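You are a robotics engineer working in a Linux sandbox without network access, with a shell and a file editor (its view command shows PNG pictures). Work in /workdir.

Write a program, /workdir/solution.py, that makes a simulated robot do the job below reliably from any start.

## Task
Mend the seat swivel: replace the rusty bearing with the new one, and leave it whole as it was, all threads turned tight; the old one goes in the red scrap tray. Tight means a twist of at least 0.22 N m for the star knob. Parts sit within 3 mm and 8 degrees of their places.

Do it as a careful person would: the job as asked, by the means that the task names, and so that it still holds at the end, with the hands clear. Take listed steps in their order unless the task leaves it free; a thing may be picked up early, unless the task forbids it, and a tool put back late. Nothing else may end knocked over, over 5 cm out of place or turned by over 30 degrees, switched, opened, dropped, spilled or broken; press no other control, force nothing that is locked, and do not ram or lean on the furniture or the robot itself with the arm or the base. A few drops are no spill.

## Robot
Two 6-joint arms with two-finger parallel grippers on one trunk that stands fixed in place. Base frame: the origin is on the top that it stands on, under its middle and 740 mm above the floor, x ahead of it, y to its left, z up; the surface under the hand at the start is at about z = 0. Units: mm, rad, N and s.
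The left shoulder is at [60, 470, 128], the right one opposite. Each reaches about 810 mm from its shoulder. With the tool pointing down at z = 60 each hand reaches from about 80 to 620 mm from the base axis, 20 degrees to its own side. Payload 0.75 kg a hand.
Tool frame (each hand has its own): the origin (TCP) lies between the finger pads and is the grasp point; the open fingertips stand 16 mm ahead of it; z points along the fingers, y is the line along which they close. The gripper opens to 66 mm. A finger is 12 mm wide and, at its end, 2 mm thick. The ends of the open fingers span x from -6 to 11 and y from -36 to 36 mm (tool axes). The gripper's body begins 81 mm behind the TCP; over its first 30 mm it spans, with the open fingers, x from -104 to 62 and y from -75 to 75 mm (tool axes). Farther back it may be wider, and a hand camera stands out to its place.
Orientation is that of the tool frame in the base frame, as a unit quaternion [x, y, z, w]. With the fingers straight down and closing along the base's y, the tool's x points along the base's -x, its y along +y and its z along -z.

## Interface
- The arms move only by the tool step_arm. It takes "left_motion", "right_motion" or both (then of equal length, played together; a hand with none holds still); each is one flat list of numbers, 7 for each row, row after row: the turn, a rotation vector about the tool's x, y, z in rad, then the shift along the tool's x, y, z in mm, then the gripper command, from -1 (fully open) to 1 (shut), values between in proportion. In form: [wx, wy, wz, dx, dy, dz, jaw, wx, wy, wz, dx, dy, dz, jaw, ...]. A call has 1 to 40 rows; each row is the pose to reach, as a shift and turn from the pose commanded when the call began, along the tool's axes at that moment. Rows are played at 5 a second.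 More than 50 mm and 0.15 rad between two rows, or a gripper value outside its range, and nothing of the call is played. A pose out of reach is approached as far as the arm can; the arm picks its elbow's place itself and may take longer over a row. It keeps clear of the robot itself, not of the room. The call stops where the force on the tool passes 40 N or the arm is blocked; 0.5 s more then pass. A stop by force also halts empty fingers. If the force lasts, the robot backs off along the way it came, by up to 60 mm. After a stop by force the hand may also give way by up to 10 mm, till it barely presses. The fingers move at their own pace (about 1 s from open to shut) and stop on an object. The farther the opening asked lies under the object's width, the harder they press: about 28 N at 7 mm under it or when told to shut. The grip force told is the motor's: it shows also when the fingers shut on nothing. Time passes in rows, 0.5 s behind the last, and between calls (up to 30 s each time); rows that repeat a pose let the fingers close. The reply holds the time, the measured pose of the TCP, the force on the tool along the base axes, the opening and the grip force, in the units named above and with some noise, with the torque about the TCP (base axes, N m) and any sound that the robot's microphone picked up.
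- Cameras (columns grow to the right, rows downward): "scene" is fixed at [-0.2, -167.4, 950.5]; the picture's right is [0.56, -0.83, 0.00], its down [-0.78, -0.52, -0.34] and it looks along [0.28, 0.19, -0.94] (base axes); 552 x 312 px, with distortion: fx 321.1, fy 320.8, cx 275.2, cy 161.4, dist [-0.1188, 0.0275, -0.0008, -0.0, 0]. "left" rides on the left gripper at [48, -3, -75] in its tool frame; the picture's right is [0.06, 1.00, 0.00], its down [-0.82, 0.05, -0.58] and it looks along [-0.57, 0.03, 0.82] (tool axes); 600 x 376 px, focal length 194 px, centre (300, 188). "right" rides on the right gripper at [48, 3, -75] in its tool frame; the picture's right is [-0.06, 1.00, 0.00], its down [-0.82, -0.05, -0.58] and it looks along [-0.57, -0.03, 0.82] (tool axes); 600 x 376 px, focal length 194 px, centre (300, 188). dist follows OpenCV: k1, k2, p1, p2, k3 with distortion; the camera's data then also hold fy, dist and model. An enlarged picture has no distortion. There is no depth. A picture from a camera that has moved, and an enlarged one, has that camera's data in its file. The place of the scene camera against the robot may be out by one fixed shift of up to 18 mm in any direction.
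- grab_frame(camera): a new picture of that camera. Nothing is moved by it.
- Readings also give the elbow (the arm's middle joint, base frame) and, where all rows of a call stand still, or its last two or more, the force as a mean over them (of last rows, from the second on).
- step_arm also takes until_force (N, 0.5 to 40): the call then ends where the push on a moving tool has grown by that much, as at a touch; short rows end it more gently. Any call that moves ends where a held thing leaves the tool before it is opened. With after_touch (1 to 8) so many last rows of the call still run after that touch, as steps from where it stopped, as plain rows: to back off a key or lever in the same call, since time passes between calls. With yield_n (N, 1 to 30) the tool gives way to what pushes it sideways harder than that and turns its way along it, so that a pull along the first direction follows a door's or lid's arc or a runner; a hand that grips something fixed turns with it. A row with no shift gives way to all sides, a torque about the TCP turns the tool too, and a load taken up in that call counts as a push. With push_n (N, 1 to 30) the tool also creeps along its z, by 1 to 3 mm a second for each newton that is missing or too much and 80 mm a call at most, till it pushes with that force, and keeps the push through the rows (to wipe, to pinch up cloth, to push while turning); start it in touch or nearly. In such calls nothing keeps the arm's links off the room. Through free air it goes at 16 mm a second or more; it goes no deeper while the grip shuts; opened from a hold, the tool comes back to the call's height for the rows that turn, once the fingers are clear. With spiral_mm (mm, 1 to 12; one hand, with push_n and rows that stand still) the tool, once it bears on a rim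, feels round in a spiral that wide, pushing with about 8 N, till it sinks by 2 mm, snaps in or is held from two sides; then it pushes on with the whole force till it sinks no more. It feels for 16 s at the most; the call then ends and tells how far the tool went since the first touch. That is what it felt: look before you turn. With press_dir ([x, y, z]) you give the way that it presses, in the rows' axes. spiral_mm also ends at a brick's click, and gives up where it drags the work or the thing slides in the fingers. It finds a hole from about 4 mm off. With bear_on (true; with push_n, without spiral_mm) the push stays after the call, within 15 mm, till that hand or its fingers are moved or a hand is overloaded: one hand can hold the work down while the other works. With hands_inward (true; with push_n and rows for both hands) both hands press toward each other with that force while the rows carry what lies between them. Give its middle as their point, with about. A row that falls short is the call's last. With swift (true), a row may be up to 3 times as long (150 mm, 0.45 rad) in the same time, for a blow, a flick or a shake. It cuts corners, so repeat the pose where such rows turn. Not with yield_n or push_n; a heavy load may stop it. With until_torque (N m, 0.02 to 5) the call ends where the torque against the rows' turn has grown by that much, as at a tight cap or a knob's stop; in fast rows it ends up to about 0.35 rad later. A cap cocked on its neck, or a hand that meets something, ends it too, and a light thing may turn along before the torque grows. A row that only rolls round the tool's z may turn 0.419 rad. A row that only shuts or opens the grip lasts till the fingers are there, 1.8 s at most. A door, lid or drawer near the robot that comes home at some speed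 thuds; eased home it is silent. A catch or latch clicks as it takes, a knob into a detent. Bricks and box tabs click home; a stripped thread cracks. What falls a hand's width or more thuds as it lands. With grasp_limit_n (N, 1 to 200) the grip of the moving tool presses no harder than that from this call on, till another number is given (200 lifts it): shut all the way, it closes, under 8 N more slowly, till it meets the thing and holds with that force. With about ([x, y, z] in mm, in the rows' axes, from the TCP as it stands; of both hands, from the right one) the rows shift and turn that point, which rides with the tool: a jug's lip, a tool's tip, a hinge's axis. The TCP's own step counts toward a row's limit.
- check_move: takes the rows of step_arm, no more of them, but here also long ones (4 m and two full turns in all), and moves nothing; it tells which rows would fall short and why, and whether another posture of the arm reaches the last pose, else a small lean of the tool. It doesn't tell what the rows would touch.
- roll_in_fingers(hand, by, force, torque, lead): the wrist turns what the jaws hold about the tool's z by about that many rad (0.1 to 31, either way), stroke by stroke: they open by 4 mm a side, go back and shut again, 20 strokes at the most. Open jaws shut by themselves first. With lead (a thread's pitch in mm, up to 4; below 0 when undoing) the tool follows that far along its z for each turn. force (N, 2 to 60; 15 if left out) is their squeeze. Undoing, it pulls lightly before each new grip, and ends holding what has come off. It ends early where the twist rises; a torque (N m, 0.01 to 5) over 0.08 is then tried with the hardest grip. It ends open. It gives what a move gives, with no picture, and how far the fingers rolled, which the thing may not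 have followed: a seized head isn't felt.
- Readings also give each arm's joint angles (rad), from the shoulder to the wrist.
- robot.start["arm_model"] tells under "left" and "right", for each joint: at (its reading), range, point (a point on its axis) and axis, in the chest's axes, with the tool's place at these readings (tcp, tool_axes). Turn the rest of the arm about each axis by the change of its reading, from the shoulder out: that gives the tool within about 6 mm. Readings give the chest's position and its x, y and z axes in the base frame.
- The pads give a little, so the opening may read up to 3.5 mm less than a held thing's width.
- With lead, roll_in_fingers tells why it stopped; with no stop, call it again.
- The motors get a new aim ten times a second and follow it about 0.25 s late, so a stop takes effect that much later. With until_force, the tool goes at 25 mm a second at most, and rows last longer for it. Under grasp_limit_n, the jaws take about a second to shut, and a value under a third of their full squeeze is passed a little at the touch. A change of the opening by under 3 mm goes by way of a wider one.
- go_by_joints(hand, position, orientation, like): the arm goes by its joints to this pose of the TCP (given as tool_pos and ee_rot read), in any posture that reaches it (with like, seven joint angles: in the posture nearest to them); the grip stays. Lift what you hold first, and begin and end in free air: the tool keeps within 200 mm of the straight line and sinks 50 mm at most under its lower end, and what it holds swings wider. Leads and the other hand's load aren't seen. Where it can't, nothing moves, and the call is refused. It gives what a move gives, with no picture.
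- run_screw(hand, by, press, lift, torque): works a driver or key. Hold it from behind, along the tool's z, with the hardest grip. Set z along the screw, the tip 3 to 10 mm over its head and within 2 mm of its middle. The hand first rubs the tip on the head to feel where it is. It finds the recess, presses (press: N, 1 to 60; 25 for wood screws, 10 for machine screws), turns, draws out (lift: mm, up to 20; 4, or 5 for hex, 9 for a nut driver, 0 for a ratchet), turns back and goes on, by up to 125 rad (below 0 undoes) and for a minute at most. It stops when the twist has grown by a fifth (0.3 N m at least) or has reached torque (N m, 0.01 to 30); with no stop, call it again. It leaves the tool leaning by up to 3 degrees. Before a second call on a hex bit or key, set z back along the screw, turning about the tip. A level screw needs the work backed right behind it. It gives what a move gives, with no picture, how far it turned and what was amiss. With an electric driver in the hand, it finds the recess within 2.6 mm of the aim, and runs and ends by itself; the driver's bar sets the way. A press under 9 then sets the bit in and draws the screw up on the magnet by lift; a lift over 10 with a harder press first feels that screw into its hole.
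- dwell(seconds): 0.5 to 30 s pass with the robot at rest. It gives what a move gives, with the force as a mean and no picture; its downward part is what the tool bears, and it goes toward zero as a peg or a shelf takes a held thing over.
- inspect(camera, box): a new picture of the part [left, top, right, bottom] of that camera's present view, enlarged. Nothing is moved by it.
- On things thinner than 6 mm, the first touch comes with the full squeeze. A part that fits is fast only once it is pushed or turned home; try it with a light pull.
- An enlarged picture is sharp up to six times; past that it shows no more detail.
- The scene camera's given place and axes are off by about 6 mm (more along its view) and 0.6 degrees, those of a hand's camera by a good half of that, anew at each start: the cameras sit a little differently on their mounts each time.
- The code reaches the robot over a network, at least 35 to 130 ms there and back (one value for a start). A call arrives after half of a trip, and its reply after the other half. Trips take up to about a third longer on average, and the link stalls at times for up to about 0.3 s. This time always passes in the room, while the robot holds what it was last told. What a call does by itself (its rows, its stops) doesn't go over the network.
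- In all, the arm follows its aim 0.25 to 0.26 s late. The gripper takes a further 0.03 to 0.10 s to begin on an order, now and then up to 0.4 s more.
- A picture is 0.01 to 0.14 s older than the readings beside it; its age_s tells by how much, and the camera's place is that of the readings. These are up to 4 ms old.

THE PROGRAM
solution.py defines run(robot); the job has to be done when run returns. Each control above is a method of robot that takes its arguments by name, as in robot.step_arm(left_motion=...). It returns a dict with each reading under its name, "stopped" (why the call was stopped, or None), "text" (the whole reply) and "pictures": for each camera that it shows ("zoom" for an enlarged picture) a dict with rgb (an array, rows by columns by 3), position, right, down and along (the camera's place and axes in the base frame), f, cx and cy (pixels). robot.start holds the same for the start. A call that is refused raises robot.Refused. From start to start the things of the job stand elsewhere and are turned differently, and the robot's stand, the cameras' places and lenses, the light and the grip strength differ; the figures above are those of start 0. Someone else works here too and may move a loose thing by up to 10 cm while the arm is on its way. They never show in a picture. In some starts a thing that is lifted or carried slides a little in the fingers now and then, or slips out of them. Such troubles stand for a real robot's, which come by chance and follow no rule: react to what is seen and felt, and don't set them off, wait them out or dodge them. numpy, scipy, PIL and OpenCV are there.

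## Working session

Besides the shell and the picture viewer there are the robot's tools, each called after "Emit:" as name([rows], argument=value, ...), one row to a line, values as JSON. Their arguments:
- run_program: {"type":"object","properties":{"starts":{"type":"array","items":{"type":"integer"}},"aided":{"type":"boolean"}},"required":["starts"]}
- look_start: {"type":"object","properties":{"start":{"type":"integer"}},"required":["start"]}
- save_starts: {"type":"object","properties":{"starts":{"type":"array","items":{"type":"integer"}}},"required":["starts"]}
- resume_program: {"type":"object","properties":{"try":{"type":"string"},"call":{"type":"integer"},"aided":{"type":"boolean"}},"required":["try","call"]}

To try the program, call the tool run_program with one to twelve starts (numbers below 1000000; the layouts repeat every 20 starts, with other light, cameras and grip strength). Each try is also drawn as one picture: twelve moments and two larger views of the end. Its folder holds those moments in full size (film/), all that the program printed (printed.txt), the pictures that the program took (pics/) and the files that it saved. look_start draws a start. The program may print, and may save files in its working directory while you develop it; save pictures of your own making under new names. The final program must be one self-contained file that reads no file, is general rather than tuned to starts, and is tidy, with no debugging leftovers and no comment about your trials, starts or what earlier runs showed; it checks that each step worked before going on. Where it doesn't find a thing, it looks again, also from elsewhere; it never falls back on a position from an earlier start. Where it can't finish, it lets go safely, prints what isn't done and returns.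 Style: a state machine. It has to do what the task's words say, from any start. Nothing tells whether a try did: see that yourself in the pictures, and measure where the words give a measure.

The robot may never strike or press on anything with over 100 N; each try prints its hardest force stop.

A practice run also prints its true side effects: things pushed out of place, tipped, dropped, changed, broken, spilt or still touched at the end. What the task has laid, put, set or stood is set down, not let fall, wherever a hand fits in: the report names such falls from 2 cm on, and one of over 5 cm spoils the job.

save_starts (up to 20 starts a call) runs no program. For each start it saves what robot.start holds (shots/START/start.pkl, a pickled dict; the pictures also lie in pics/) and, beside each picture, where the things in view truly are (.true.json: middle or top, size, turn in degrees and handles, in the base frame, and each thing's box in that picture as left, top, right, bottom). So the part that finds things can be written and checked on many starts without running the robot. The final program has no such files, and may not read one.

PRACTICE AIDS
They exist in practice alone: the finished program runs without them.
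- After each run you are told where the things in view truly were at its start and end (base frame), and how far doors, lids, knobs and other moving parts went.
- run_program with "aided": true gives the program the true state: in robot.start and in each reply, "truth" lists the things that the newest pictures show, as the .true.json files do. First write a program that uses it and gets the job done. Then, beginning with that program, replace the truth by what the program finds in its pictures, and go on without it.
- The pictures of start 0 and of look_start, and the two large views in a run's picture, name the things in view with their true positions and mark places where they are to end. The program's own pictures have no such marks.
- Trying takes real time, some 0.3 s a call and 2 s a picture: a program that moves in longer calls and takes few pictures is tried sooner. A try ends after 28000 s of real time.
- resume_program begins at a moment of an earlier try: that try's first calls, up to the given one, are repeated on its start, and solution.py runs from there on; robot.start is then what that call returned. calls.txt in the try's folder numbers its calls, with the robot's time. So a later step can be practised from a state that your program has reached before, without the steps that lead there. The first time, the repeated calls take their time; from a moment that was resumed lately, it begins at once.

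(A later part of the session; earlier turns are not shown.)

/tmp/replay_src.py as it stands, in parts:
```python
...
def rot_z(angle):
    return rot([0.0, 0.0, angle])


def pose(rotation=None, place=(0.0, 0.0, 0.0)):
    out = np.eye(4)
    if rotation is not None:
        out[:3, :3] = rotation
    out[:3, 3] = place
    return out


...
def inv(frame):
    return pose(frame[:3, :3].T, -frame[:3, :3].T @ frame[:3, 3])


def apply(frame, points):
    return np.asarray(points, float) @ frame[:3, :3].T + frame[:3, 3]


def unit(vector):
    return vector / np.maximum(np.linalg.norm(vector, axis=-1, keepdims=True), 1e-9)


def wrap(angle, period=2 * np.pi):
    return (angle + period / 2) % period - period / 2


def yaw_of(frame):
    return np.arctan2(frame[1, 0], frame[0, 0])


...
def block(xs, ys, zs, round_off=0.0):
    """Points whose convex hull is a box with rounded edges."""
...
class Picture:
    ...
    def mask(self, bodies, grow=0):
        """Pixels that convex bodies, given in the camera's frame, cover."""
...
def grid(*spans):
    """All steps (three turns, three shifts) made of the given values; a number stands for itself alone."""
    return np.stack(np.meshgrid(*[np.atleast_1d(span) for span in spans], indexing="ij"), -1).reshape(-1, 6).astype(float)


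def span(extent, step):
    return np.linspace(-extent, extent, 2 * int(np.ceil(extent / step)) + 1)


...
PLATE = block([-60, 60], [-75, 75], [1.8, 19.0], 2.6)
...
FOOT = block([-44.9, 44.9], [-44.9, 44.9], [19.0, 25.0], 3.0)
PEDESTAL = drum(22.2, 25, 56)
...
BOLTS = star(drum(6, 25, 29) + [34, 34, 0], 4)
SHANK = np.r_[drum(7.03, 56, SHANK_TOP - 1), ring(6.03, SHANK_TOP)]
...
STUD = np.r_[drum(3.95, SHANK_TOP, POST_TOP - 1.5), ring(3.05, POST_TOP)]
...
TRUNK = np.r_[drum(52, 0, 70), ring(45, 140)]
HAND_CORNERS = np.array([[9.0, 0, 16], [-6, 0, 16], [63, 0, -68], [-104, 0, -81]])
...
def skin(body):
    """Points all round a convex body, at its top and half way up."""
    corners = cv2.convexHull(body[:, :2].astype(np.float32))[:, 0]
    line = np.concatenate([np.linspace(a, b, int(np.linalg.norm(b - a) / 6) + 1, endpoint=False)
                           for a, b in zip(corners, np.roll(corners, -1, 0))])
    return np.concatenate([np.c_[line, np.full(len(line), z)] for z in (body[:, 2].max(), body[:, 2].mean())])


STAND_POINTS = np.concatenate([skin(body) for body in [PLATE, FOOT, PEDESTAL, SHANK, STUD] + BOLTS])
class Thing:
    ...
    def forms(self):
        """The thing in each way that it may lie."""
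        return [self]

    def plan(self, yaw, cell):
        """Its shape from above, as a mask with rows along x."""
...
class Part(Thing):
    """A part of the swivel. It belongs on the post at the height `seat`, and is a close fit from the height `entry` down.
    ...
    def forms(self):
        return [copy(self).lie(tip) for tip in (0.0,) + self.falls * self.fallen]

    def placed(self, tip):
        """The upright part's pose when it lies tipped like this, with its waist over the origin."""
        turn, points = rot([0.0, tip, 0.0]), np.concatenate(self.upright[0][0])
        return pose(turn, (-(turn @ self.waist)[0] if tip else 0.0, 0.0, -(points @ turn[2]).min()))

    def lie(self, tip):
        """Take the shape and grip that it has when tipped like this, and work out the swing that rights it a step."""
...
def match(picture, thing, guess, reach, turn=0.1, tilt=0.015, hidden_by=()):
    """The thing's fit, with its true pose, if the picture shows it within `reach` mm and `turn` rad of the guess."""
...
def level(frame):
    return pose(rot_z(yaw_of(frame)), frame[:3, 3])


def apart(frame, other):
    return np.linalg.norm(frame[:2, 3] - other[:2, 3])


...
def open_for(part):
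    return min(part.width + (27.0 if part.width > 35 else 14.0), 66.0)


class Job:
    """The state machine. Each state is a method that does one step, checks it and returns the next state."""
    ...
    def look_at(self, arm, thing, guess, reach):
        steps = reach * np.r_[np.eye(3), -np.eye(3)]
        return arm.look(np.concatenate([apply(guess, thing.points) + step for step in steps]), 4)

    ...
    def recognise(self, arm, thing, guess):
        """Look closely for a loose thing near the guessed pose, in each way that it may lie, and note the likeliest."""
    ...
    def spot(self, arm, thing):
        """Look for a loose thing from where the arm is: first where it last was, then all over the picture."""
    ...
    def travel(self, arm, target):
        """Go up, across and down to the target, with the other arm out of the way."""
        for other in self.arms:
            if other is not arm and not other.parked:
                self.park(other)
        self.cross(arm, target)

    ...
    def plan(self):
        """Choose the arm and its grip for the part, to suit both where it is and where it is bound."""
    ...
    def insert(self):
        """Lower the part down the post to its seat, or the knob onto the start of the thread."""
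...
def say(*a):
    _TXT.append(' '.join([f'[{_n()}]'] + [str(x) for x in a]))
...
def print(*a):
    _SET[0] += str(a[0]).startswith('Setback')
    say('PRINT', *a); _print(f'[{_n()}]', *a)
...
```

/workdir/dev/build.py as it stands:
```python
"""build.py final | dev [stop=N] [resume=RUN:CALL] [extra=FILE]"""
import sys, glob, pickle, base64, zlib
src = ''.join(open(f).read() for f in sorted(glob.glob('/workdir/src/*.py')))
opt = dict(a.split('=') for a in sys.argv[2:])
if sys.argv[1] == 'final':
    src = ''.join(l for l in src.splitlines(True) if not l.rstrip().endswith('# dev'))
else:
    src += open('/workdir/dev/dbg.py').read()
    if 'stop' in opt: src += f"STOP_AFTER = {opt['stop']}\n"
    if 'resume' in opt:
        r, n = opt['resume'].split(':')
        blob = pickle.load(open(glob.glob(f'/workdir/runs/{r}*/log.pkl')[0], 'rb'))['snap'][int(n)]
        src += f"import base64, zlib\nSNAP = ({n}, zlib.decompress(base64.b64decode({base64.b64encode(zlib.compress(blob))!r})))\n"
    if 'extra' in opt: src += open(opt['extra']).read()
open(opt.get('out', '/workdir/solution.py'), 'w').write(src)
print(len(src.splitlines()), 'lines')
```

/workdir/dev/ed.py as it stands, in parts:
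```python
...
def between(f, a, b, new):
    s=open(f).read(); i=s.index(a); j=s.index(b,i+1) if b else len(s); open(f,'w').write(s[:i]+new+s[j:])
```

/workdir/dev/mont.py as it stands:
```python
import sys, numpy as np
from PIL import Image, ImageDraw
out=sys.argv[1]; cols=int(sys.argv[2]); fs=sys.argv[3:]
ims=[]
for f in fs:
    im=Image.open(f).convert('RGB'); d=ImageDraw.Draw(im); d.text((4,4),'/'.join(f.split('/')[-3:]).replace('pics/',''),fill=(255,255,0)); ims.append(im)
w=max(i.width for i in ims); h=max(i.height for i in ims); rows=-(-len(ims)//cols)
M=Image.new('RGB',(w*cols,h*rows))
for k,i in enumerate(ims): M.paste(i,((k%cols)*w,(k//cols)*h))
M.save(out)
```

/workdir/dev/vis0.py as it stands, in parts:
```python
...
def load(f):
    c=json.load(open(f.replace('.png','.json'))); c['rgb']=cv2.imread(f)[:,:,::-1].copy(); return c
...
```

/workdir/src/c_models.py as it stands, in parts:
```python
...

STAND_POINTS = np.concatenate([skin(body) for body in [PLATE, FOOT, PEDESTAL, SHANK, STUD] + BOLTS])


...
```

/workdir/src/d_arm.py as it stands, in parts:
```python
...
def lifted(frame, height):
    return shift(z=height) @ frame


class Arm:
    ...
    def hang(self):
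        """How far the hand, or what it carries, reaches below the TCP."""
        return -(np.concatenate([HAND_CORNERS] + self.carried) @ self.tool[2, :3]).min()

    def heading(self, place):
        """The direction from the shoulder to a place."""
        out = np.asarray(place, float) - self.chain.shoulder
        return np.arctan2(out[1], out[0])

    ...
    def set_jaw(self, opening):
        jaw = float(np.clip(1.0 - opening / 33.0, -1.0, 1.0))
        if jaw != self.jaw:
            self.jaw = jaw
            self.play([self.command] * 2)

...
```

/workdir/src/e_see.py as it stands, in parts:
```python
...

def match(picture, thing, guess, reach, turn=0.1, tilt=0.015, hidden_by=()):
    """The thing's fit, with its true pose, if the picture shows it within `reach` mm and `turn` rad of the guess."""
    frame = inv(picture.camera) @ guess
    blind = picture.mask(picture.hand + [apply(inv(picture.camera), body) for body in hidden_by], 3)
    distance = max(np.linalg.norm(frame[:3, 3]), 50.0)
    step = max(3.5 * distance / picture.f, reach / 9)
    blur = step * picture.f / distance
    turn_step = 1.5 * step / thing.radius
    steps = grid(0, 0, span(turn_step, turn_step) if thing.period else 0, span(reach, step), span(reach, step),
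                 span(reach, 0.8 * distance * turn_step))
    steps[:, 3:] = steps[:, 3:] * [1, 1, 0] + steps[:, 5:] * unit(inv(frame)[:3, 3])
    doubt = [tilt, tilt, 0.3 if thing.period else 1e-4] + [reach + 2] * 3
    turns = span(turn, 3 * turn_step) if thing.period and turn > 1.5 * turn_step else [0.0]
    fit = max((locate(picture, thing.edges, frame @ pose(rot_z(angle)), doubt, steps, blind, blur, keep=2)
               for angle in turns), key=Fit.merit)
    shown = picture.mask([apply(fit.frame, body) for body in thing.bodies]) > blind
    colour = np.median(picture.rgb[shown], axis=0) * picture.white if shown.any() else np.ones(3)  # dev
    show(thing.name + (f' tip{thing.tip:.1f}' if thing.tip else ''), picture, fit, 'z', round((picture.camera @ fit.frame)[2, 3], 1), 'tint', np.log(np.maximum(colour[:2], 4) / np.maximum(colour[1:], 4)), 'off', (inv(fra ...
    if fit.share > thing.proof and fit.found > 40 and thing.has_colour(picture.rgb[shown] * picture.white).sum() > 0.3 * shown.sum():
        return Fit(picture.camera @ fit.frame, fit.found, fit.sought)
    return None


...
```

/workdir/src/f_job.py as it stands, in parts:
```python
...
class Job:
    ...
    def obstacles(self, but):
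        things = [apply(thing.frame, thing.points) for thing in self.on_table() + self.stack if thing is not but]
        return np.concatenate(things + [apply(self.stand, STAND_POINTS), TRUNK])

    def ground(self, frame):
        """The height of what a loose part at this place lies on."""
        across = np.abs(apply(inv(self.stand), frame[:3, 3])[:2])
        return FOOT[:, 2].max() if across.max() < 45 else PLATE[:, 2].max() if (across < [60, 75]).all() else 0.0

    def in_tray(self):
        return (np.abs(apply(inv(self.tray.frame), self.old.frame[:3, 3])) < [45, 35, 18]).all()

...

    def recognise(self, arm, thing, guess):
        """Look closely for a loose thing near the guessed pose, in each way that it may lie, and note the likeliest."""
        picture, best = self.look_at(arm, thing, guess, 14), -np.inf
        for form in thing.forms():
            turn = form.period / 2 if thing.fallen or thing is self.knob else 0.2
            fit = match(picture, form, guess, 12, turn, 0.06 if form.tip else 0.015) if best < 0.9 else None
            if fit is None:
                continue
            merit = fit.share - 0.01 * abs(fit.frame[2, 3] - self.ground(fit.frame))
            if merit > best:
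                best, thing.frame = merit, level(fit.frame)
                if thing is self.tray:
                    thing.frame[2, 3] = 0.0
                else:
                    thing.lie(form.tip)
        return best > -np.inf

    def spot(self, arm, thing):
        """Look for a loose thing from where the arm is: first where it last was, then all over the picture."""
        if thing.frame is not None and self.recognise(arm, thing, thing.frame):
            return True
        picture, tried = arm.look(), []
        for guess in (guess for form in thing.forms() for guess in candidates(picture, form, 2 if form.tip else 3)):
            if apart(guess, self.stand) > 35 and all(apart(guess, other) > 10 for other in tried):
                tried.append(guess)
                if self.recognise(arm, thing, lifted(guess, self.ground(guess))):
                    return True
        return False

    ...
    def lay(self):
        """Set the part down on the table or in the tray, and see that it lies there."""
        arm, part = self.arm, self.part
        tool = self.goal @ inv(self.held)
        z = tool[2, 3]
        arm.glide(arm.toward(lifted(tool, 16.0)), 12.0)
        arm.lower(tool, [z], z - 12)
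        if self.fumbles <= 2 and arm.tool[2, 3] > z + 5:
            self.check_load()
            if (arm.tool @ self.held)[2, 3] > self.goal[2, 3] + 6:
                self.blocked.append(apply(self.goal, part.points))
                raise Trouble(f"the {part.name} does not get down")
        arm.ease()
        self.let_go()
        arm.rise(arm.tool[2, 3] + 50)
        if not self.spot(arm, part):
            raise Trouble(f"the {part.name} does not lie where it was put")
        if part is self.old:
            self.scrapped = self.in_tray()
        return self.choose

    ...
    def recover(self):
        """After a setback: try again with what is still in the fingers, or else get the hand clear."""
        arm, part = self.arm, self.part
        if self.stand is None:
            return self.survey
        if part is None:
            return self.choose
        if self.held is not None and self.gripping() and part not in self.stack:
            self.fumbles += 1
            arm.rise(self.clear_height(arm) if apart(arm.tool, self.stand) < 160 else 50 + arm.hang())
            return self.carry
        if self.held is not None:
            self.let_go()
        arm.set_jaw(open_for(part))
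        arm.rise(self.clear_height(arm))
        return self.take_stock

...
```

Emit:
resume_program(try="016_start37", call=161)

```text
start 37: the program ran to its end; ended at 908 s after 446 calls; force stops 2, the hardest at 54 N; side effects: none; picture: runs/018_start37/film.png
truly, at the start (base frame, mm): new bearing middle [380.0, 110.0, 8.0], turned 98.0 degrees; seat spider middle [349.0, -11.0, 86.0], turned -90.0 degrees; brass collar middle [349.0, -11.0, 105.0], turned -90.0 degrees; star knob middle [349.0, -12.0, 121.0], turned -90.0 degrees; rusty bearing middle [349.0, -11.0, 64.0], turned -90.0 degrees; scrap top [371.0, -251.0, 4.0], turned -76.0 degrees; red scrap tray middle [371.0, -251.0, 15.0], turned -76.0 degrees; swivel stand middle [349.0, -11.0, 60.0], turned -90.0 degrees; leaflet middle [637.0, 17.0, 133.0], turned -93.0 degrees
truly, at the end (base frame, mm): new bearing middle [349.0, -11.0, 64.0], turned 88.0 degrees; seat spider middle [349.0, -11.0, 86.0], turned -90.0 degrees; brass collar middle [349.0, -11.0, 105.0], turned -11.0 degrees; star knob middle [350.0, -10.0, 121.0], turned 22.0 degrees; rusty bearing middle [373.0, -251.0, 12.0], turned -112.0 degrees; scrap top [371.0, -252.0, 4.0], turned -75.0 degrees; yellow duster middle [278.0, 478.0, 25.0], its own corners [[383.0, 517.0, 5.0], [330.0, 433.0, 29.0], [223.0, 416.0, 39.0], [223.0, 545.0, 61.0]], 21% lying open; red scrap tray middle [371.0, -252.0, 15.0], turned -75.0 degrees; cloth tub middle [389.0, 474.0, 40.0], turned -90.0 degrees; green cloth middle [478.0, 483.0, 34.0], its own corners [[509.0, 480.0, 5.0], [454.0, 398.0, 7.0], [545.0, 405.0, 53.0], [494.0, 580.0, 62.0]], 26% lying open; swivel stand middle [349.0, -11.0, 60.0],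 turned -90.0 degrees; orange t-shirt middle [407.0, -629.0, 44.0], its own corners (two of the hem, then the upper outer ends) [[414.0, -723.0, 3.0], [388.0, -618.0, 2.0], [533.0, -709.0, 12.0], [347.0, -697.0, 1.0]], the middle of its top edge [438.0, -519.0, 4.0], 12% lying open
[362] Setback: the arm was stopped
[370] Setback: the arm was stopped
[391] Setback: the brass collar does not get down
[417] Setback: the arm was stopped
[607] left to do: []
[607] real 591 cpu 38 sim 908.2 pics 96
```

```bash
cd /workdir && grep -n "" runs/018_start37/say.txt | grep -vE "lower|sight" | awk -F'[][]' '$2<175 || ($2>=335 && $2<=445)' | cut -d: -f2- | cut -c1-230
```

```text
[161] STATE recover brass collar table right t 0
[162] STATE take_stock brass collar table right t 242.4
[163]   see brass collar 47/201=0.23 z 7.0 tint [0.01 0.01] off [ 1.78 -9.84  7.05] [ 0.02 -0.03  0.  ]
[163]   see brass collar tip1.6 17/97=0.18 z 5.3 tint [0.01 0.  ] off [14.87  4.22  5.33] [ -0.08   0.35 -30.94]
[165]   see brass collar 108/237=0.46 z 7.1 tint [0.1  0.17] off [-0.6  -1.24  7.11] [-0.09 -0.09 -0.  ]
[165]   see brass collar tip1.6 126/129=0.98 z 0.2 tint [0.24 1.07] off [-1.71 -0.58  0.15] [  0.33   0.33 -28.94]
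[165] STATE choose brass collar table right t 242.4
[165] plan spider table strain 6.6 right (np.float64(0.14), np.float64(0.58))
[165] STATE approach spider table right t 242.4
[169]   see stand 221/237=0.93
[170]   see spider 483/513=0.94 z 71.9 tint [0.2  0.09] off [-0.07  0.13 -0.06] [-0.25  0.09  0.24]
[172]   see stand 192/199=0.96
[173]   see spider 489/519=0.94 z 71.9 tint [0.21 0.1 ] off [ 0.07  0.04 -0.01] [-0.37  0.05 -0.02]
[173] STATE grasp spider table right t 253.0
[336]   see brass collar 92/222=0.41 z 0.1 tint [0.2  0.47] off [ 1.42  1.77 -0.1 ] [ 0.13  0.02 -0.  ]
[336]   see brass collar tip1.6 111/122=0.91 z -0.4 tint [0.27 1.  ] off [-0.75  0.96 -0.6 ] [-1.19  0.19 -0.08]
[338]   see brass collar 106/284=0.37 z 2.6 tint [0.24 0.77] off [ 1.09 -0.35  3.02] [ 0.05  0.3  -0.  ]
[338]   see brass collar tip1.6 151/169=0.89 z -0.0 tint [0.27 0.77] off [-0.66  0.43  0.4 ] [-0.33  0.31 -0.1 ]
[338] STATE grasp brass collar table right t 487.9
[340] settle 1 [-0.15  0.21 -0.06] [0.73 0.38 0.24] push 5.5
[341] shut brass collar 26.8 [ 0.47 -0.47 -0.05]
[341] STATE lift brass collar table right t 492.7
[344]   see brass collar tip1.6 97/97=1.00 z 27.1 tint [0.25 0.95] off [ 0.3   0.19 -0.3 ] [-0.46  0.27  0.09]
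[344] STATE carry brass collar table right t 495.4
[344] aim brass collar table 6.3 [ 245. -320.    0.]
[346]   see brass collar tip1.6 96/96=1.00 z 86.3 tint [0.25 0.93] off [ 0.05  0.06 -1.58] [ 0.09 -0.25 -0.27]
[346] STATE lay brass collar table right t 497.5
[353]   eased 4.4 [-1.3  0.   5.4] 26.5
[357]   see brass collar 89/229=0.39 z -14.5 tint [0.23 0.6 ] off [  5.82   2.09 -14.22] [ 0.15 -0.05  0.  ]
[357]   see brass collar tip1.6 128/142=0.90 z -0.4 tint [0.26 0.69] off [ 0.36  0.21 -0.14] [0.33 0.18 0.02]
[357] STATE choose brass collar table right t 511.9
[357] plan brass collar upright strain 40.7 right (np.float64(0.7), np.float64(-1.53))
[357] STATE approach brass collar upright right t 511.9
[359]   see brass collar 106/208=0.51 z 7.6 tint [0.1  0.26] off [-1.16 -0.98  7.98] [-0.04  0.09  0.  ]
[359]   see brass collar tip1.6 89/104=0.86 z -20.0 tint [0.26 0.89] off [ -3.84   0.05 -19.55] [ 0.06  2.03 -1.04]
[361]   see brass collar 101/248=0.41 z -33.5 tint [0.2  0.32] off [ -1.46  -2.09 -13.57] [ 0.27 -0.07  0.  ]
[361]   see brass collar tip1.6 108/144=0.75 z -30.3 tint [0.26 1.04] off [ -5.05  -2.58 -10.35] [-0.49  2.13 -0.43]
[361] STATE grasp brass collar upright right t 517.1
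[362]   >> step_arm {} stopped in row 5 (right hand): the force on the tool passed its limit at 54 N (the readings are from after the stop); the commanded pose is now the measured one | stopped in row 5 (right hand): the force on 
[362] PRINT Setback: the arm was stopped
[362] STATE recover brass collar upright right t 519.2
[363] STATE take_stock brass collar upright right t 522.6
[364]   see brass collar 77/147=0.52 z 7.5 tint [0.08 0.23] off [9.03 1.06 7.5 ] [-0.01 -0.03 -0.  ]
[364]   see brass collar tip1.6 80/84=0.95 z -1.6 tint [0.24 0.81] off [ 7.87  1.03 -1.57] [0.1  2.55 1.63]
[364] STATE choose brass collar upright right t 522.6
[364] plan brass collar upright strain 42.1 right (np.float64(0.7), np.float64(-1.53))
[364] STATE approach brass collar upright right t 522.6
[366]   see brass collar 91/180=0.51 z -17.0 tint [0.07 0.26] off [  5.1   -4.55 -15.44] [-0.22  0.27  0.  ]
[366]   see brass collar tip1.6 93/111=0.84 z -9.6 tint [0.28 0.68] off [-0.7   0.91 -8.05] [ 0.01  0.52 -0.78]
[368]   see brass collar 117/250=0.47 z -19.5 tint [0.15 0.29] off [-2.53  1.49 -9.86] [ 0.23 -0.11 -0.  ]
[368]   see brass collar tip1.6 120/149=0.81 z -17.8 tint [0.28 1.09] off [-4.1  -1.63 -8.22] [-0.13  3.66  1.33]
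[368] STATE grasp brass collar upright right t 527.6
[370]   >> step_arm {} stopped in row 6 (right hand): the force on the tool passed its limit at 47 N (the readings are from after the stop); the commanded pose is now the measured one | stopped in row 6 (right hand): the force on 
[370] PRINT Setback: the arm was stopped
[370] STATE recover brass collar upright right t 531.1
[372] STATE take_stock brass collar upright right t 535.6
[373]   see brass collar 59/121=0.49 z -12.8 tint [0.09 0.27] off [  6.12   1.64 -12.79] [-0.01  0.    0.  ]
[373]   see brass collar tip1.6 81/83=0.98 z -2.1 tint [0.24 0.79] off [ 5.37  0.77 -2.13] [ 0.51  1.95 -0.41]
[373] STATE choose brass collar upright right t 535.6
[373] plan brass collar upright strain 44.2 right (np.float64(0.7), np.float64(-1.53))
[373] STATE approach brass collar upright right t 535.6
[375]   see brass collar 92/195=0.47 z -5.5 tint [0.13 0.32] off [-0.56  1.   -3.4 ] [-0.14  0.08 -0.  ]
[375]   see brass collar tip1.6 99/117=0.85 z -0.8 tint [0.26 0.63] off [-0.19  0.43  1.37] [ 0.52  1.98 -0.51]
[377]   see brass collar 123/262=0.47 z -4.4 tint [0.15 0.27] off [-0.72  1.28 -3.6 ] [ 0.13 -0.17 -0.  ]
[377]   see brass collar tip1.6 161/161=1.00 z -0.2 tint [0.26 0.43] off [0.49 0.44 0.52] [0.36 0.16 0.34]
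[377] STATE grasp brass collar upright right t 540.4
[379] settle 1 [-0.21 -0.1  -0.29] [-0.37  0.08  0.08] push 8.6
[380] shut brass collar 26.8 [-0.76  0.37 -0.53]
[380] STATE lift brass collar upright right t 545.4
[383]   see brass collar tip1.6 105/105=1.00 z 26.5 tint [0.19 0.35] off [-0.22 -0.42 -0.28] [-0.04  0.08 -0.04]
[384] STATE carry brass collar table right t 549.9
[384] aim brass collar table 6.4 [ 245. -320.    0.]
[387]   see brass collar 193/198=0.97 z 90.2 tint [0.31 1.25] off [-1.07  0.07  0.19] [-0.08  0.19  0.  ]
[387] STATE lay brass collar table right t 554.6
[391]   see brass collar 198/198=1.00 z 6.2 tint [0.31 1.19] off [-0.02  0.   -0.01] [0.01 0.12 0.  ]
[391] PRINT Setback: the brass collar does not get down
[391] STATE recover brass collar table right t 560.1
[393] STATE carry brass collar table right t 563.4
[393] aim brass collar table 14.4 [ 165. -260.    0.]
[397]   see brass collar 93/195=0.48 z 87.6 tint [0.29 1.31] off [ 0.9  -2.01 -2.12] [ 0.55  3.02 -0.  ]
[397]   see brass collar 197/197=1.00 z 86.8 tint [0.29 1.3 ] off [ 0.44  0.1  -2.87] [ 0.27 -0.56  0.  ]
[397] STATE lay brass collar table right t 567.3
[403]   eased 7.8 [-2.2 -0.5  6.5] 18.5
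[407]   see brass collar 216/221=0.98 z 1.0 tint [0.32 1.25] off [ 0.84 -0.49 -2.7 ] [ 0.25 -0.17 -0.  ]
[407] STATE choose brass collar table right t 580.0
[407] plan brass collar post strain -2.1 right (np.float64(0.14), np.float64(0.0))
[407] STATE approach brass collar post right t 580.0
[409]   see brass collar 233/243=0.96 z 1.8 tint [0.25 1.05] off [ 1.22 -1.61  0.84] [ 0.04  0.09 -0.  ]
[411]   see brass collar 247/247=1.00 z 1.4 tint [0.28 1.09] off [-0.56  0.53 -0.39] [-0.13  0.09 -0.  ]
[411] STATE grasp brass collar post right t 586.2
[414] settle 2 [ 0.2  -0.25 -0.01] [ 0.27  0.49 -0.23] push 7.2
[415] shut brass collar 26.8 [ 0.23 -0.44 -0.67]
[415] STATE lift brass collar post right t 592.9
[417]   >> step_arm {} stopped in row 1 (right hand): the held thing left the tool; the commanded pose is now the measured one | stopped in row 1 (right hand): the held thing left the tool; the commanded pose is now the measured o
[417] PRINT Setback: the arm was stopped
[417] STATE recover brass collar post right t 595.3
[420] STATE take_stock brass collar post right t 600.8
[421]   see brass collar 191/204=0.94 z 2.7 tint [0.21 0.94] off [ 1.39 -4.51  2.66] [0.15 0.08 0.  ]
[421] STATE choose brass collar post right t 600.8
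[421] plan brass collar post strain -2.3 right (np.float64(0.14), np.float64(0.0))
[421] STATE approach brass collar post right t 600.8
[423]   see brass collar 228/231=0.99 z 2.4 tint [0.24 1.04] off [-0.23  0.47 -0.28] [ 0.07  0.18 -0.  ]
[425]   see brass collar 247/247=1.00 z 1.3 tint [0.29 1.06] off [-0.33  0.63 -1.04] [-0.09 -0.05  0.  ]
[425] STATE grasp brass collar post right t 605.0
[427] settle 1 [-0.01  0.19  0.02] [0.47 0.36 0.06] push 5.6
[428] shut brass collar 26.8 [ 0.15 -0.09 -0.78]
[428] STATE lift brass collar post right t 609.7
[431]   see brass collar 181/181=1.00 z 28.4 tint [0.29 1.19] off [-0.01  0.58 -0.11] [ 0.15 -0.01 -0.  ]
[431] STATE carry brass collar post right t 612.3
[431] held brass collar slide 0.4 z 0.6 tilt 0.007
[431] aim brass collar post 0.0 [353.42 -18.25 101.  ]
[435]   see brass collar 176/181=0.97 z 141.0 tint [0.32 1.46] off [-0.   -0.29  0.31] [-0.41 -0.2  -0.  ]
[435] STATE line_up brass collar post right t 619.6
[436]   see stand 250/254=0.98
[440] settle 4 [-0.37  0.08  0.09] [ 0.04  0.15 -1.66] push 11.3
[441]   see brass collar 179/181=0.99 z 124.4 tint [0.33 1.5 ] off [ 0.01 -0.    0.02] [-0.03 -0.06 -0.  ]
[442]   see stand 232/238=0.97
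[442] STATE insert brass collar post right t 628.1
```

```bash
cd /workdir && python dev/mont.py v/m.png 3 $(ls runs/018_start37/f0{359,361,366,368,375,377}_*tip*.jpg runs/018_start37/f0{387,391,411}_*.jpg); awk -F'[][]' '($2>=387 && $2<=404)' runs/018_start37/say.txt | cut -c1-160
```

```text
[387]   see brass collar 193/198=0.97 z 90.2 tint [0.31 1.25] off [-1.07  0.07  0.19] [-0.08  0.19  0.  ]
[387] STATE lay brass collar table right t 554.6
[389]   lower 11.0 [2.27 0.71] push -3.8 0.2 [-0.6 -0.7  3. ]
[390]   lower 6.2 [1.68 1.37] push 20.6 12.9 [-2.5  1.7 15.8]
[391]   see brass collar 198/198=1.00 z 6.2 tint [0.31 1.19] off [-0.02  0.   -0.01] [0.01 0.12 0.  ]
[391] PRINT Setback: the brass collar does not get down
[391] STATE recover brass collar table right t 560.1
[393] STATE carry brass collar table right t 563.4
[393] aim brass collar table 14.4 [ 165. -260.    0.]
[397]   see brass collar 93/195=0.48 z 87.6 tint [0.29 1.31] off [ 0.9  -2.01 -2.12] [ 0.55  3.02 -0.  ]
[397]   see brass collar 197/197=1.00 z 86.8 tint [0.29 1.3 ] off [ 0.44  0.1  -2.87] [ 0.27 -0.56  0.  ]
[397] STATE lay brass collar table right t 567.3
[399]   lower 14.4 [0.75 1.92] push 12.1 0.1 [-0.6  2.4  3.2]
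[400]   lower 6.4 [ 1.18 -0.96] push 1.4 0.0 [-0.7  0.2  3.1]
[401]   lower 3.7 [ 0.78 -1.05] push 14.8 3.3 [-2.4  1.7  6.4]
[402]   lower 3.6 [ 0.67 -1.04] push -1.7 14.5 [-5.  -4.  17.6]
[403]   eased 7.8 [-2.2 -0.5  6.5] 18.5
```

View /workdir/v/m.png

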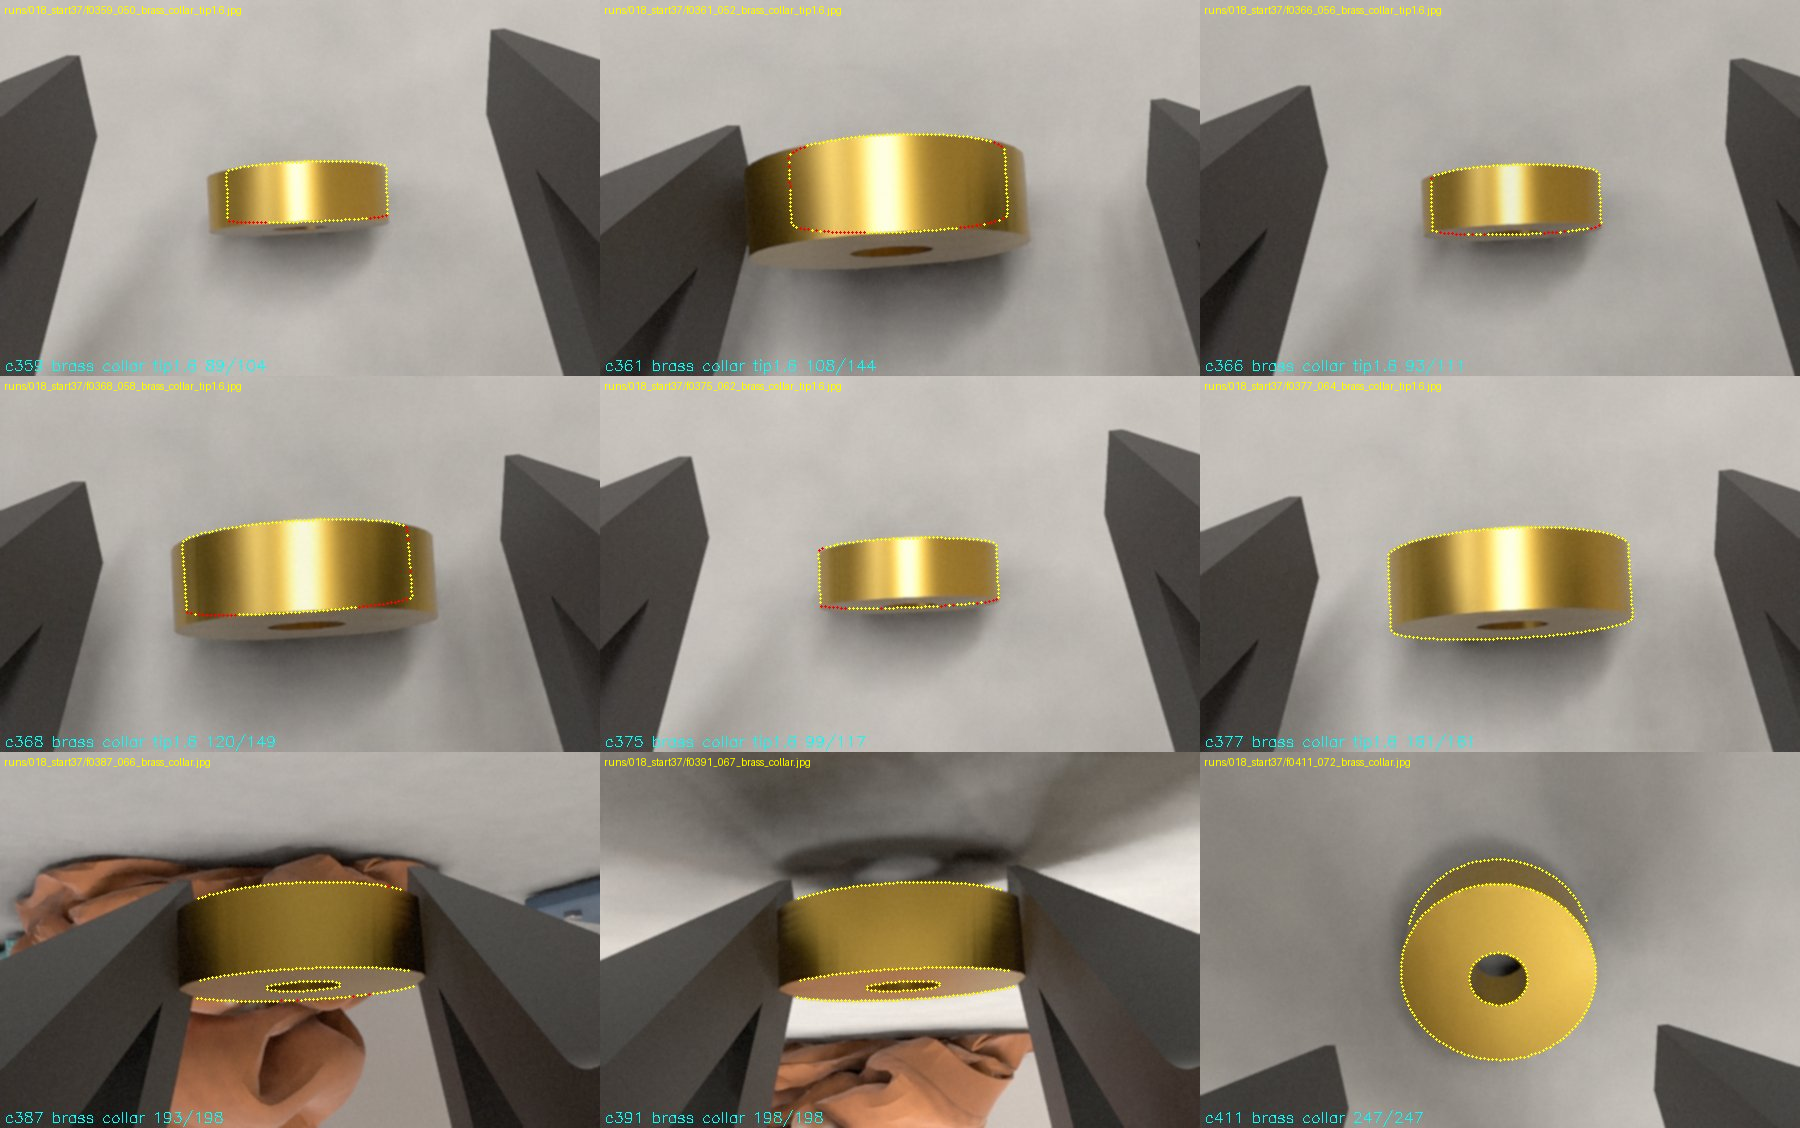

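```bash
cd /workdir && cat > /tmp/e2.py <<'E'
import sys; sys.path.insert(0,'dev'); from ed import *
between(E, "def match(", "    fit = max((locate", '''def match(picture, thing, guess, reach, turn=0.1, tilt=0.015, hidden_by=(), depth=None):
    """The thing's fit, with its true pose, if the picture shows it within `reach` mm and `turn` rad of the guess.
    `depth` is how far off its height may be, if that is known better."""
    frame, depth = inv(picture.camera) @ guess, depth or reach
    blind = picture.mask(picture.hand + [apply(inv(picture.camera), body) for body in hidden_by], 3)
    distance = max(np.linalg.norm(frame[:3, 3]), 50.0)
    step = max(3.5 * distance / picture.f, reach / 9)
    blur = step * picture.f / distance
    turn_step = 1.5 * step / thing.radius
    steps = grid(0, 0, span(turn_step, turn_step) if thing.period else 0, span(reach, step), span(reach, step),
                 span(depth, 0.8 * distance * turn_step))
    steps[:, 3:] = steps[:, 3:] * [1, 1, 0] + steps[:, 5:] * unit(inv(frame)[:3, 3])
    doubt = [tilt, tilt, 0.3 if thing.period else 1e-4, reach + 2, reach + 2, depth + 2]
    turns = span(turn, 3 * turn_step) if thing.period and turn > 1.5 * turn_step else [0.0]
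''')
between(F, "    def recognise(", "    def spot(", '''    def recognise(self, arm, thing, guess):
        """Look closely for a loose thing near the guessed pose, in each way that it may lie, and note the likeliest."""
        picture, best = self.look_at(arm, thing, guess, 14), -np.inf
        for form in thing.forms():
            if best > 0.9:
                break
            if form.tip:
                fit = match(picture, form, self.grounded(guess), 12, form.period / 2, 0.06, depth=2.0)
            else:
                fit = match(picture, form, guess, 12, form.period / 2 if thing.fallen or thing is self.knob else 0.2)
            if fit is None:
                continue
            height = abs((fit.frame - self.grounded(fit.frame))[2, 3])
            if fit.share - 0.01 * height > best and not (form.tip and height > 5 + arm.error.doubt(arm.joints, arm.load)):
                best, thing.frame = fit.share - 0.01 * height, level(fit.frame)
                if thing is self.tray:
                    thing.frame[2, 3] = 0.0
                else:
                    thing.lie(form.tip)
        return best > -np.inf

''')
between(F, "    def ground(", "    def in_tray", '''    def grounded(self, frame):
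        """The pose of a loose part that lies at this place, on the table or on the stand."""
        across = np.abs(apply(inv(self.stand), frame[:3, 3])[:2])
        ground = FOOT[:, 2].max() if across.max() < 45 else PLATE[:, 2].max() if (across < [60, 75]).all() else 0.0
        return lifted(frame, ground - frame[2, 3])

''')
sub(F, "self.recognise(arm, thing, lifted(guess, self.ground(guess)))", "self.recognise(arm, thing, self.grounded(guess))")
sub(F, '''        tool = self.goal @ inv(self.held)
        z = tool[2, 3]
''', '''        tool = self.goal @ inv(self.held)
        tool = lifted(tool, max(self.goal[2, 3] - apply(tool, HAND_CORNERS)[:, 2].min(), 0.0))
        z = tool[2, 3]
''')
sub(F, "            if (arm.tool @ self.held)[2, 3] > self.goal[2, 3] + 6:", "            if min((arm.tool @ self.held - self.goal)[2, 3], arm.tool[2, 3] - arm.hang() - self.goal[2, 3]) > 6:")
sub(F, "            if min((arm.tool @ self.held - self.goal)[2, 3], arm.tool[2, 3] - arm.hang() - self.goal[2, 3]) > 6:", "            if arm.tool[2, 3] - arm.hang() > self.goal[2, 3] + 6:")
E
python /tmp/e2.py; cat > /tmp/x_tip.py <<'E'
_choose = Job.choose
TODO = [('new', np.pi / 2), ('knob', np.pi / 2), ('knob', np.pi)]
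def choose(self):
    if TODO:
        part, tip = getattr(self, TODO[0][0]), TODO[0][1]
        if abs(part.tip - tip) < 0.01:
            TODO.pop(0); part.forms = lambda p=part: Part.forms(p); del part.forms; say('TIPPED', part.name, tip)
            return self.choose
        part.fallen = True
        swing = part.tip - tip
        if not part.period:
            arm = self.arms[0]
            part.frame = pose(rot_z(arm.heading(part.frame[:3, 3]) + np.pi / 2), part.frame[:3, 3]); part.period = np.pi
        elif not part.tip:
            part.frame = part.frame @ pose(rot_z(2 * np.pi / 5 * round(wrap(self.arm.heading(part.frame[:3, 3]) + np.pi / 2 - yaw_of(part.frame)) / (2 * np.pi / 5)))); part.period = 2 * np.pi
        part.leans = 0.555 * swing, -0.445 * swing
        if part is self.knob and not part.tip: part.pinch = 17.0
        if part is self.new: part.pinch = 8.0
        self.rig = part.placed(part.tip) @ inv(part.placed(tip)), tip
        part.righting, part.next_tip = self.rig
        self.part, self.bound = part, 'upright'
        if not self.plan(): say('NO PLAN'); TODO.pop(0); part.lie(part.tip); return self.choose
        self.keep = part.frame
        return self.approach2
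    return _choose(self)
def approach2(self):
    arm, part = self.arm, self.part
    arm.set_jaw(open_for(part))
    for gap in (60, 20):
        self.travel(arm, lifted(part.frame @ self.grip, gap))
        f = part.frame; self.recognise(arm, part, f); part.frame = pose(f[:3, :3], part.frame[:3, 3])
    part.righting, part.next_tip = self.rig
    return self.grasp
Job.choose, Job.approach2 = choose, approach2
E
grep "STATE choose" runs/016_start20/say.txt; python dev/build.py dev stop=6 resume=016_start20:$(grep "STATE choose" runs/016_start20/say.txt | sed -n 2p | sed 's/\[\([0-9]*\)\].*/\1/') extra=/tmp/x_tip.py
```

```text
[18] STATE choose  None right t 14.4
[137] STATE choose star knob table right t 189.6
[169] STATE choose brass collar table right t 237.3
[198] STATE choose spider table right t 279.3
[226] STATE choose rusty bearing tray right t 316.8
[277] STATE choose new bearing post left t 376.7
[323] STATE choose spider post right t 439.4
[364] STATE choose brass collar post right t 488.1
[484] STATE choose star knob post right t 714.8
1796 lines
```

Emit:
resume_program(try="016_start20", call=137)

```text
start 20: the program ran to its end; ended at 335 s after 107 calls; force stops 6, the hardest at 56 N; side effects: sw bearing is still touched; cloth tub is still touched; picture: runs/019_start20/film.png
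truly, at the start (base frame, mm): new bearing middle [274.0, 179.0, 8.0], turned -180.0 degrees; seat spider middle [349.0, -11.0, 86.0], turned -90.0 degrees; brass collar middle [349.0, -11.0, 105.0], turned -90.0 degrees; star knob middle [349.0, -12.0, 121.0], turned -90.0 degrees; rusty bearing middle [349.0, -11.0, 64.0], turned -90.0 degrees; scrap top [315.0, -278.0, 4.0], turned -117.0 degrees; swivel stand middle [349.0, -11.0, 60.0], turned -90.0 degrees; red scrap tray middle [315.0, -278.0, 15.0], turned -117.0 degrees; leaflet middle [645.0, -19.0, 133.0], turned -88.0 degrees
truly, at the end (base frame, mm): new bearing middle [344.0, 270.0, 70.0], turned 158.0 degrees; seat spider middle [349.0, -11.0, 86.0], turned -90.0 degrees; brass collar middle [334.0, -155.0, 5.0], turned -111.0 degrees; star knob middle [168.0, 32.0, 12.0], turned -104.0 degrees; rusty bearing middle [349.0, -11.0, 64.0], turned -90.0 degrees; scrap top [315.0, -278.0, 4.0], turned -117.0 degrees; cloth tub middle [389.0, 474.0, 40.0], turned -90.0 degrees; yellow duster middle [279.0, 478.0, 25.0], its own corners [[383.0, 517.0, 5.0], [331.0, 433.0, 29.0], [223.0, 416.0, 39.0], [223.0, 545.0, 61.0]], 21% lying open; green cloth middle [478.0, 483.0, 34.0], its own corners [[509.0, 480.0, 5.0], [455.0, 398.0, 7.0], [545.0, 405.0, 53.0], [495.0, 581.0, 62.0]], 26% lying open; red scrap tray middle [315.0, -278.0, 15.0], turned -117.0 degrees; swivel stand middle [349.0, -11.0, 60.0], turned -90.0 degrees; leaflet middle [645.0, -19.0, 133.0], turned -88.0 degrees; orange t-shirt middle [407.0, -629.0, 44.0], its own corners (two of the hem, then the upper outer ends) [[414.0, -723.0, 3.0], [388.0, -618.0, 2.0], [533.0, -709.0, 12.0], [347.0, -697.0, 1.0]], the middle of its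 top edge [438.0, -519.0, 4.0], 12% lying open
[180] Setback: the fingers have missed the new bearing
[199] Setback: the arm was stopped
[214] Setback: the arm was stopped
[236] Setback: the arm was stopped
[239] Setback: the arm was stopped
[242] Setback: the arm was stopped
[244] Setback: the arm was stopped
[244] real 124 cpu 6 sim 335.0 pics 24
```

```bash
cd /workdir && grep -vE "lower|sight|see stand|pull|stroke|tighten|STATE (wind|grasp|screw|line_up|insert)|settle|eased|knob \[" runs/019_start20/say.txt | grep -vE "rusty|spider|collar" | cut -c1-150 | sed 's/tint.*//' | head -150
```

```text
[169] plan new bearing upright strain 37.9 left (np.float64(0.7), np.float64(1.58))
[169] STATE approach2 new bearing upright left t 229.5
[175]   see new bearing 152/269=0.57 z 2.8 
[175]   see new bearing tip1.6 75/155=0.48 z -2.7 
[177]   see new bearing 175/232=0.75 z 2.5 
[177]   see new bearing tip1.6 58/133=0.44 z -0.7 
[180] shut new bearing 0.0 [-1.88  0.23 -0.39]
[180] PRINT Setback: the fingers have missed the new bearing
[180] STATE recover new bearing upright left t 248.0
[183] STATE take_stock new bearing upright left t 253.9
[184]   see new bearing 28/154=0.18 z 2.5 
[184]   see new bearing tip1.6 121/181=0.67 z -8.7 
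[186]   see new bearing 270/271=1.00 z -0.4 
[186] STATE choose new bearing upright left t 253.9
[186] plan new bearing upright strain 35.8 left (np.float64(0.7), np.float64(1.58))
[186] STATE approach2 new bearing upright left t 253.9
[189]   see new bearing 289/289=1.00 z 2.2 
[191]   see new bearing 280/281=1.00 z 3.0 
[199]   >> step_arm {} stopped in row 1 (left hand): the force on the tool passed its limit at 40 N (the readings are from after the stop); the comman
[199] PRINT Setback: the arm was stopped
[199] STATE recover new bearing upright left t 272.9
[202] STATE take_stock new bearing upright left t 278.1
[203]   see new bearing 90/95=0.95 z 3.9 
[203] STATE choose new bearing upright left t 278.1
[203] plan new bearing upright strain 35.9 left (np.float64(0.7), np.float64(1.58))
[203] STATE approach2 new bearing upright left t 278.1
[205]   see new bearing 312/314=0.99 z 1.9 
[207]   see new bearing 274/277=0.99 z 2.8 
[214]   >> step_arm {} stopped in row 1 (left hand): the force on the tool passed its limit at 40 N (the readings are from after the stop); the comman
[214] PRINT Setback: the arm was stopped
[214] STATE recover new bearing upright left t 293.9
[217] STATE take_stock new bearing upright left t 299.1
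[218]   see new bearing 107/108=0.99 z 3.8 
[218] STATE choose new bearing upright left t 299.1
[218] plan new bearing upright strain 35.9 left (np.float64(0.7), np.float64(1.58))
[218] STATE approach2 new bearing upright left t 299.1
[220]   see new bearing 314/317=0.99 z 1.8 
[222]   see new bearing 275/277=0.99 z 2.8 
[228] shut new bearing 51.0 [ 1.01 -0.77  1.37]
[228] STATE lift new bearing upright left t 313.7
[231]   see new bearing 268/268=1.00 z 29.9 
[232] STATE carry new bearing table left t 318.2
[232] aim new bearing table 6.2 [337. 280.   0.]
[235]   see new bearing tip1.6 164/164=1.00 z 89.8 
[235] STATE lay new bearing table left t 322.8
[236]   >> step_arm {} stopped in row 7 (left hand): the force on the tool passed its limit at 56 N (the readings are from after the stop); the comman
[236] PRINT Setback: the arm was stopped
[236] STATE recover new bearing table left t 325.1
[236] STATE carry new bearing table left t 325.1
[236] aim new bearing table 6.2 [337. 280.   0.]
[238]   see new bearing tip1.6 164/164=1.00 z 82.2 
[238] STATE lay new bearing table left t 326.3
[239]   >> step_arm {} stopped in row 7 (left hand): the force on the tool passed its limit at 55 N (the readings are from after the stop); the comman
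[239] PRINT Setback: the arm was stopped
[239] STATE recover new bearing table left t 328.5
[239] STATE carry new bearing table left t 328.5
[239] aim new bearing table 6.2 [337. 280.   0.]
[241]   see new bearing tip1.6 164/164=1.00 z 82.5 
[241] STATE lay new bearing table left t 329.8
[242]   >> step_arm {} stopped in row 7 (left hand): the force on the tool passed its limit at 50 N (the readings are from after the stop); the comman
[242] PRINT Setback: the arm was stopped
[242] STATE recover new bearing table left t 331.9
[242] STATE carry new bearing table left t 331.9
[242] aim new bearing table 6.2 [337. 280.   0.]
[243] STATE lay new bearing table left t 333.1
[244]   >> step_arm {} stopped in row 7 (left hand): the force on the tool passed its limit at 47 N (the readings are from after the stop); the comman
[244] PRINT Setback: the arm was stopped
[244] STATE recover new bearing table left t 335.0
[244] END
[244] PRINT real 124 cpu 6 sim 335.0 pics 24
```

```bash
cd /workdir && ls shots | head -30; python - <<'E'
import json,glob
seen={}
for f in sorted(glob.glob('shots/*/pics/*.true.json'))+sorted(glob.glob('shots/*/*.true.json')):
    d=json.load(open(f))
    ts=d['things'] if isinstance(d,dict) and 'things' in d else d
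    if isinstance(ts,dict): ts=[dict(v,name=k) for k,v in ts.items() if isinstance(v,dict)]
    for t in ts:
        seen.setdefault(t['name'],set()).add(str({k:v for k,v in t.items() if k in('middle','top','size','turn_deg','turn')}))
for k,v in seen.items(): print(k,len(v),sorted(v)[0],sorted(v)[-1])
E
```

```text
0
1
10
11
12
13
14
15
16
17
18
19
2
3
4
5
6
7
8
9
new bearing 1 {'size': [52.0, 52.0, 16.0]} {'size': [52.0, 52.0, 16.0]}
seat spider 1 {'size': [136.0, 136.0, 28.0]} {'size': [136.0, 136.0, 28.0]}
brass collar 1 {'size': [30.0, 30.0, 9.0]} {'size': [30.0, 30.0, 9.0]}
star knob 1 {'size': [39.0, 41.0, 24.0]} {'size': [39.0, 41.0, 24.0]}
rusty bearing 1 {'size': [52.0, 52.0, 16.0]} {'size': [52.0, 52.0, 16.0]}
scrap 20 {'top': [315.0, -278.0, 4.0], 'size': [124.0, 104.0]} {'top': [387.0, -242.0, 4.0], 'size': [124.0, 104.0]}
red scrap tray 1 {'size': [130.0, 110.0, 30.0]} {'size': [130.0, 110.0, 30.0]}
swivel stand 1 {'size': [150.0, 120.0, 121.0]} {'size': [150.0, 120.0, 121.0]}
leaflet 1 {'size': [420.0, 193.0, 265.0]} {'size': [420.0, 193.0, 265.0]}
yellow duster 1 {} {}
cloth tub 1 {'size': [150.0, 340.0, 80.0]} {'size': [150.0, 340.0, 80.0]}
green cloth 1 {} {}
```

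View /workdir/start0/pics/000_scene.png

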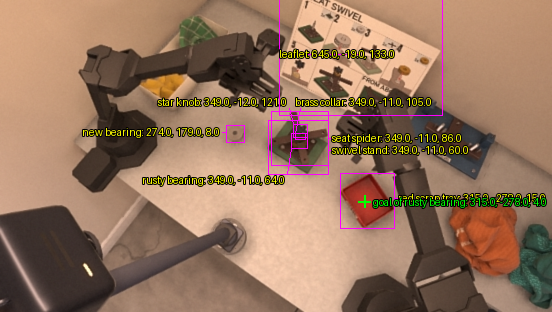

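```bash
cd /workdir && cat > /tmp/e3.py <<'E'
import sys; sys.path.insert(0,'dev'); from ed import *
sub(C, "STAND_POINTS = np.concatenate([skin(body) for body in [PLATE, FOOT, PEDESTAL, SHANK, STUD] + BOLTS])\n",
 "STAND_POINTS = np.concatenate([skin(body) for body in [PLATE, FOOT, PEDESTAL, SHANK, STUD] + BOLTS])\n"
 "CLEAR_AREA = skin(block([-600, 165], [-480, 395], [0, 85]))[::3]\n")
sub(F, "return np.concatenate(things + [apply(self.stand, STAND_POINTS), TRUNK])", "return np.concatenate(things + [apply(self.stand, STAND_POINTS), CLEAR_AREA + self.stand[:3, 3], TRUNK])")
sub(F, '''                self.blocked.append(apply(self.goal, part.points))
''', '')
sub(F, '''            self.fumbles += 1
''', '''            self.fumbles += 1
            if self.bound == "table" and self.goal is not None and apart(arm.tool, self.goal) < 30:
                self.blocked.append(apply(self.goal, part.points))
''')
E
python /tmp/e3.py; sed -i 's/part.pinch = 8.0/part.pinch = 11.0/' /tmp/x_tip.py;  python dev/build.py dev stop=6 resume=016_start20:137 extra=/tmp/x_tip.py
```

```text
1798 lines
```

Emit:
resume_program(try="016_start20", call=137)

```text
start 20: the program ran to its end; ended at 700 s after 356 calls; force stops 0; side effects: none; picture: runs/020_start20/film.png
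truly, at the start (base frame, mm): new bearing middle [274.0, 179.0, 8.0], turned -180.0 degrees; seat spider middle [349.0, -11.0, 86.0], turned -90.0 degrees; brass collar middle [349.0, -11.0, 105.0], turned -90.0 degrees; star knob middle [349.0, -12.0, 121.0], turned -90.0 degrees; rusty bearing middle [349.0, -11.0, 64.0], turned -90.0 degrees; scrap top [315.0, -278.0, 4.0], turned -117.0 degrees; swivel stand middle [349.0, -11.0, 60.0], turned -90.0 degrees; red scrap tray middle [315.0, -278.0, 15.0], turned -117.0 degrees; leaflet middle [645.0, -19.0, 133.0], turned -88.0 degrees
truly, at the end (base frame, mm): new bearing middle [349.0, -11.0, 64.0], turned -179.0 degrees; seat spider middle [350.0, -10.0, 86.0], turned -90.0 degrees; brass collar middle [349.0, -11.0, 105.0], turned -121.0 degrees; star knob middle [350.0, -10.0, 121.0], turned 16.0 degrees; rusty bearing middle [313.0, -282.0, 12.0], turned -141.0 degrees; scrap top [316.0, -278.0, 4.0], turned -117.0 degrees; red scrap tray middle [316.0, -278.0, 15.0], turned -117.0 degrees; yellow duster middle [278.0, 478.0, 25.0], its own corners [[383.0, 517.0, 5.0], [330.0, 433.0, 29.0], [223.0, 416.0, 39.0], [223.0, 545.0, 61.0]], 21% lying open; cloth tub middle [389.0, 474.0, 40.0], turned -90.0 degrees; green cloth middle [478.0, 483.0, 34.0], its own corners [[509.0, 480.0, 5.0], [454.0, 398.0, 7.0], [545.0, 405.0, 53.0], [494.0, 580.0, 62.0]], 26% lying open; swivel stand middle [349.0, -11.0, 60.0], turned -90.0 degrees; orange t-shirt middle [407.0, -629.0, 44.0], its own corners (two of the hem, then the upper outer ends) [[414.0, -723.0, 3.0], [388.0, -618.0, 2.0], [533.0, -709.0, 12.0], [347.0, -697.0, 1.0]], the middle of its top edge [438.0, -519.0, 4.0], 12% lying open
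[493] left to do: []
[493] real 516 cpu 31 sim 700.0 pics 75
```

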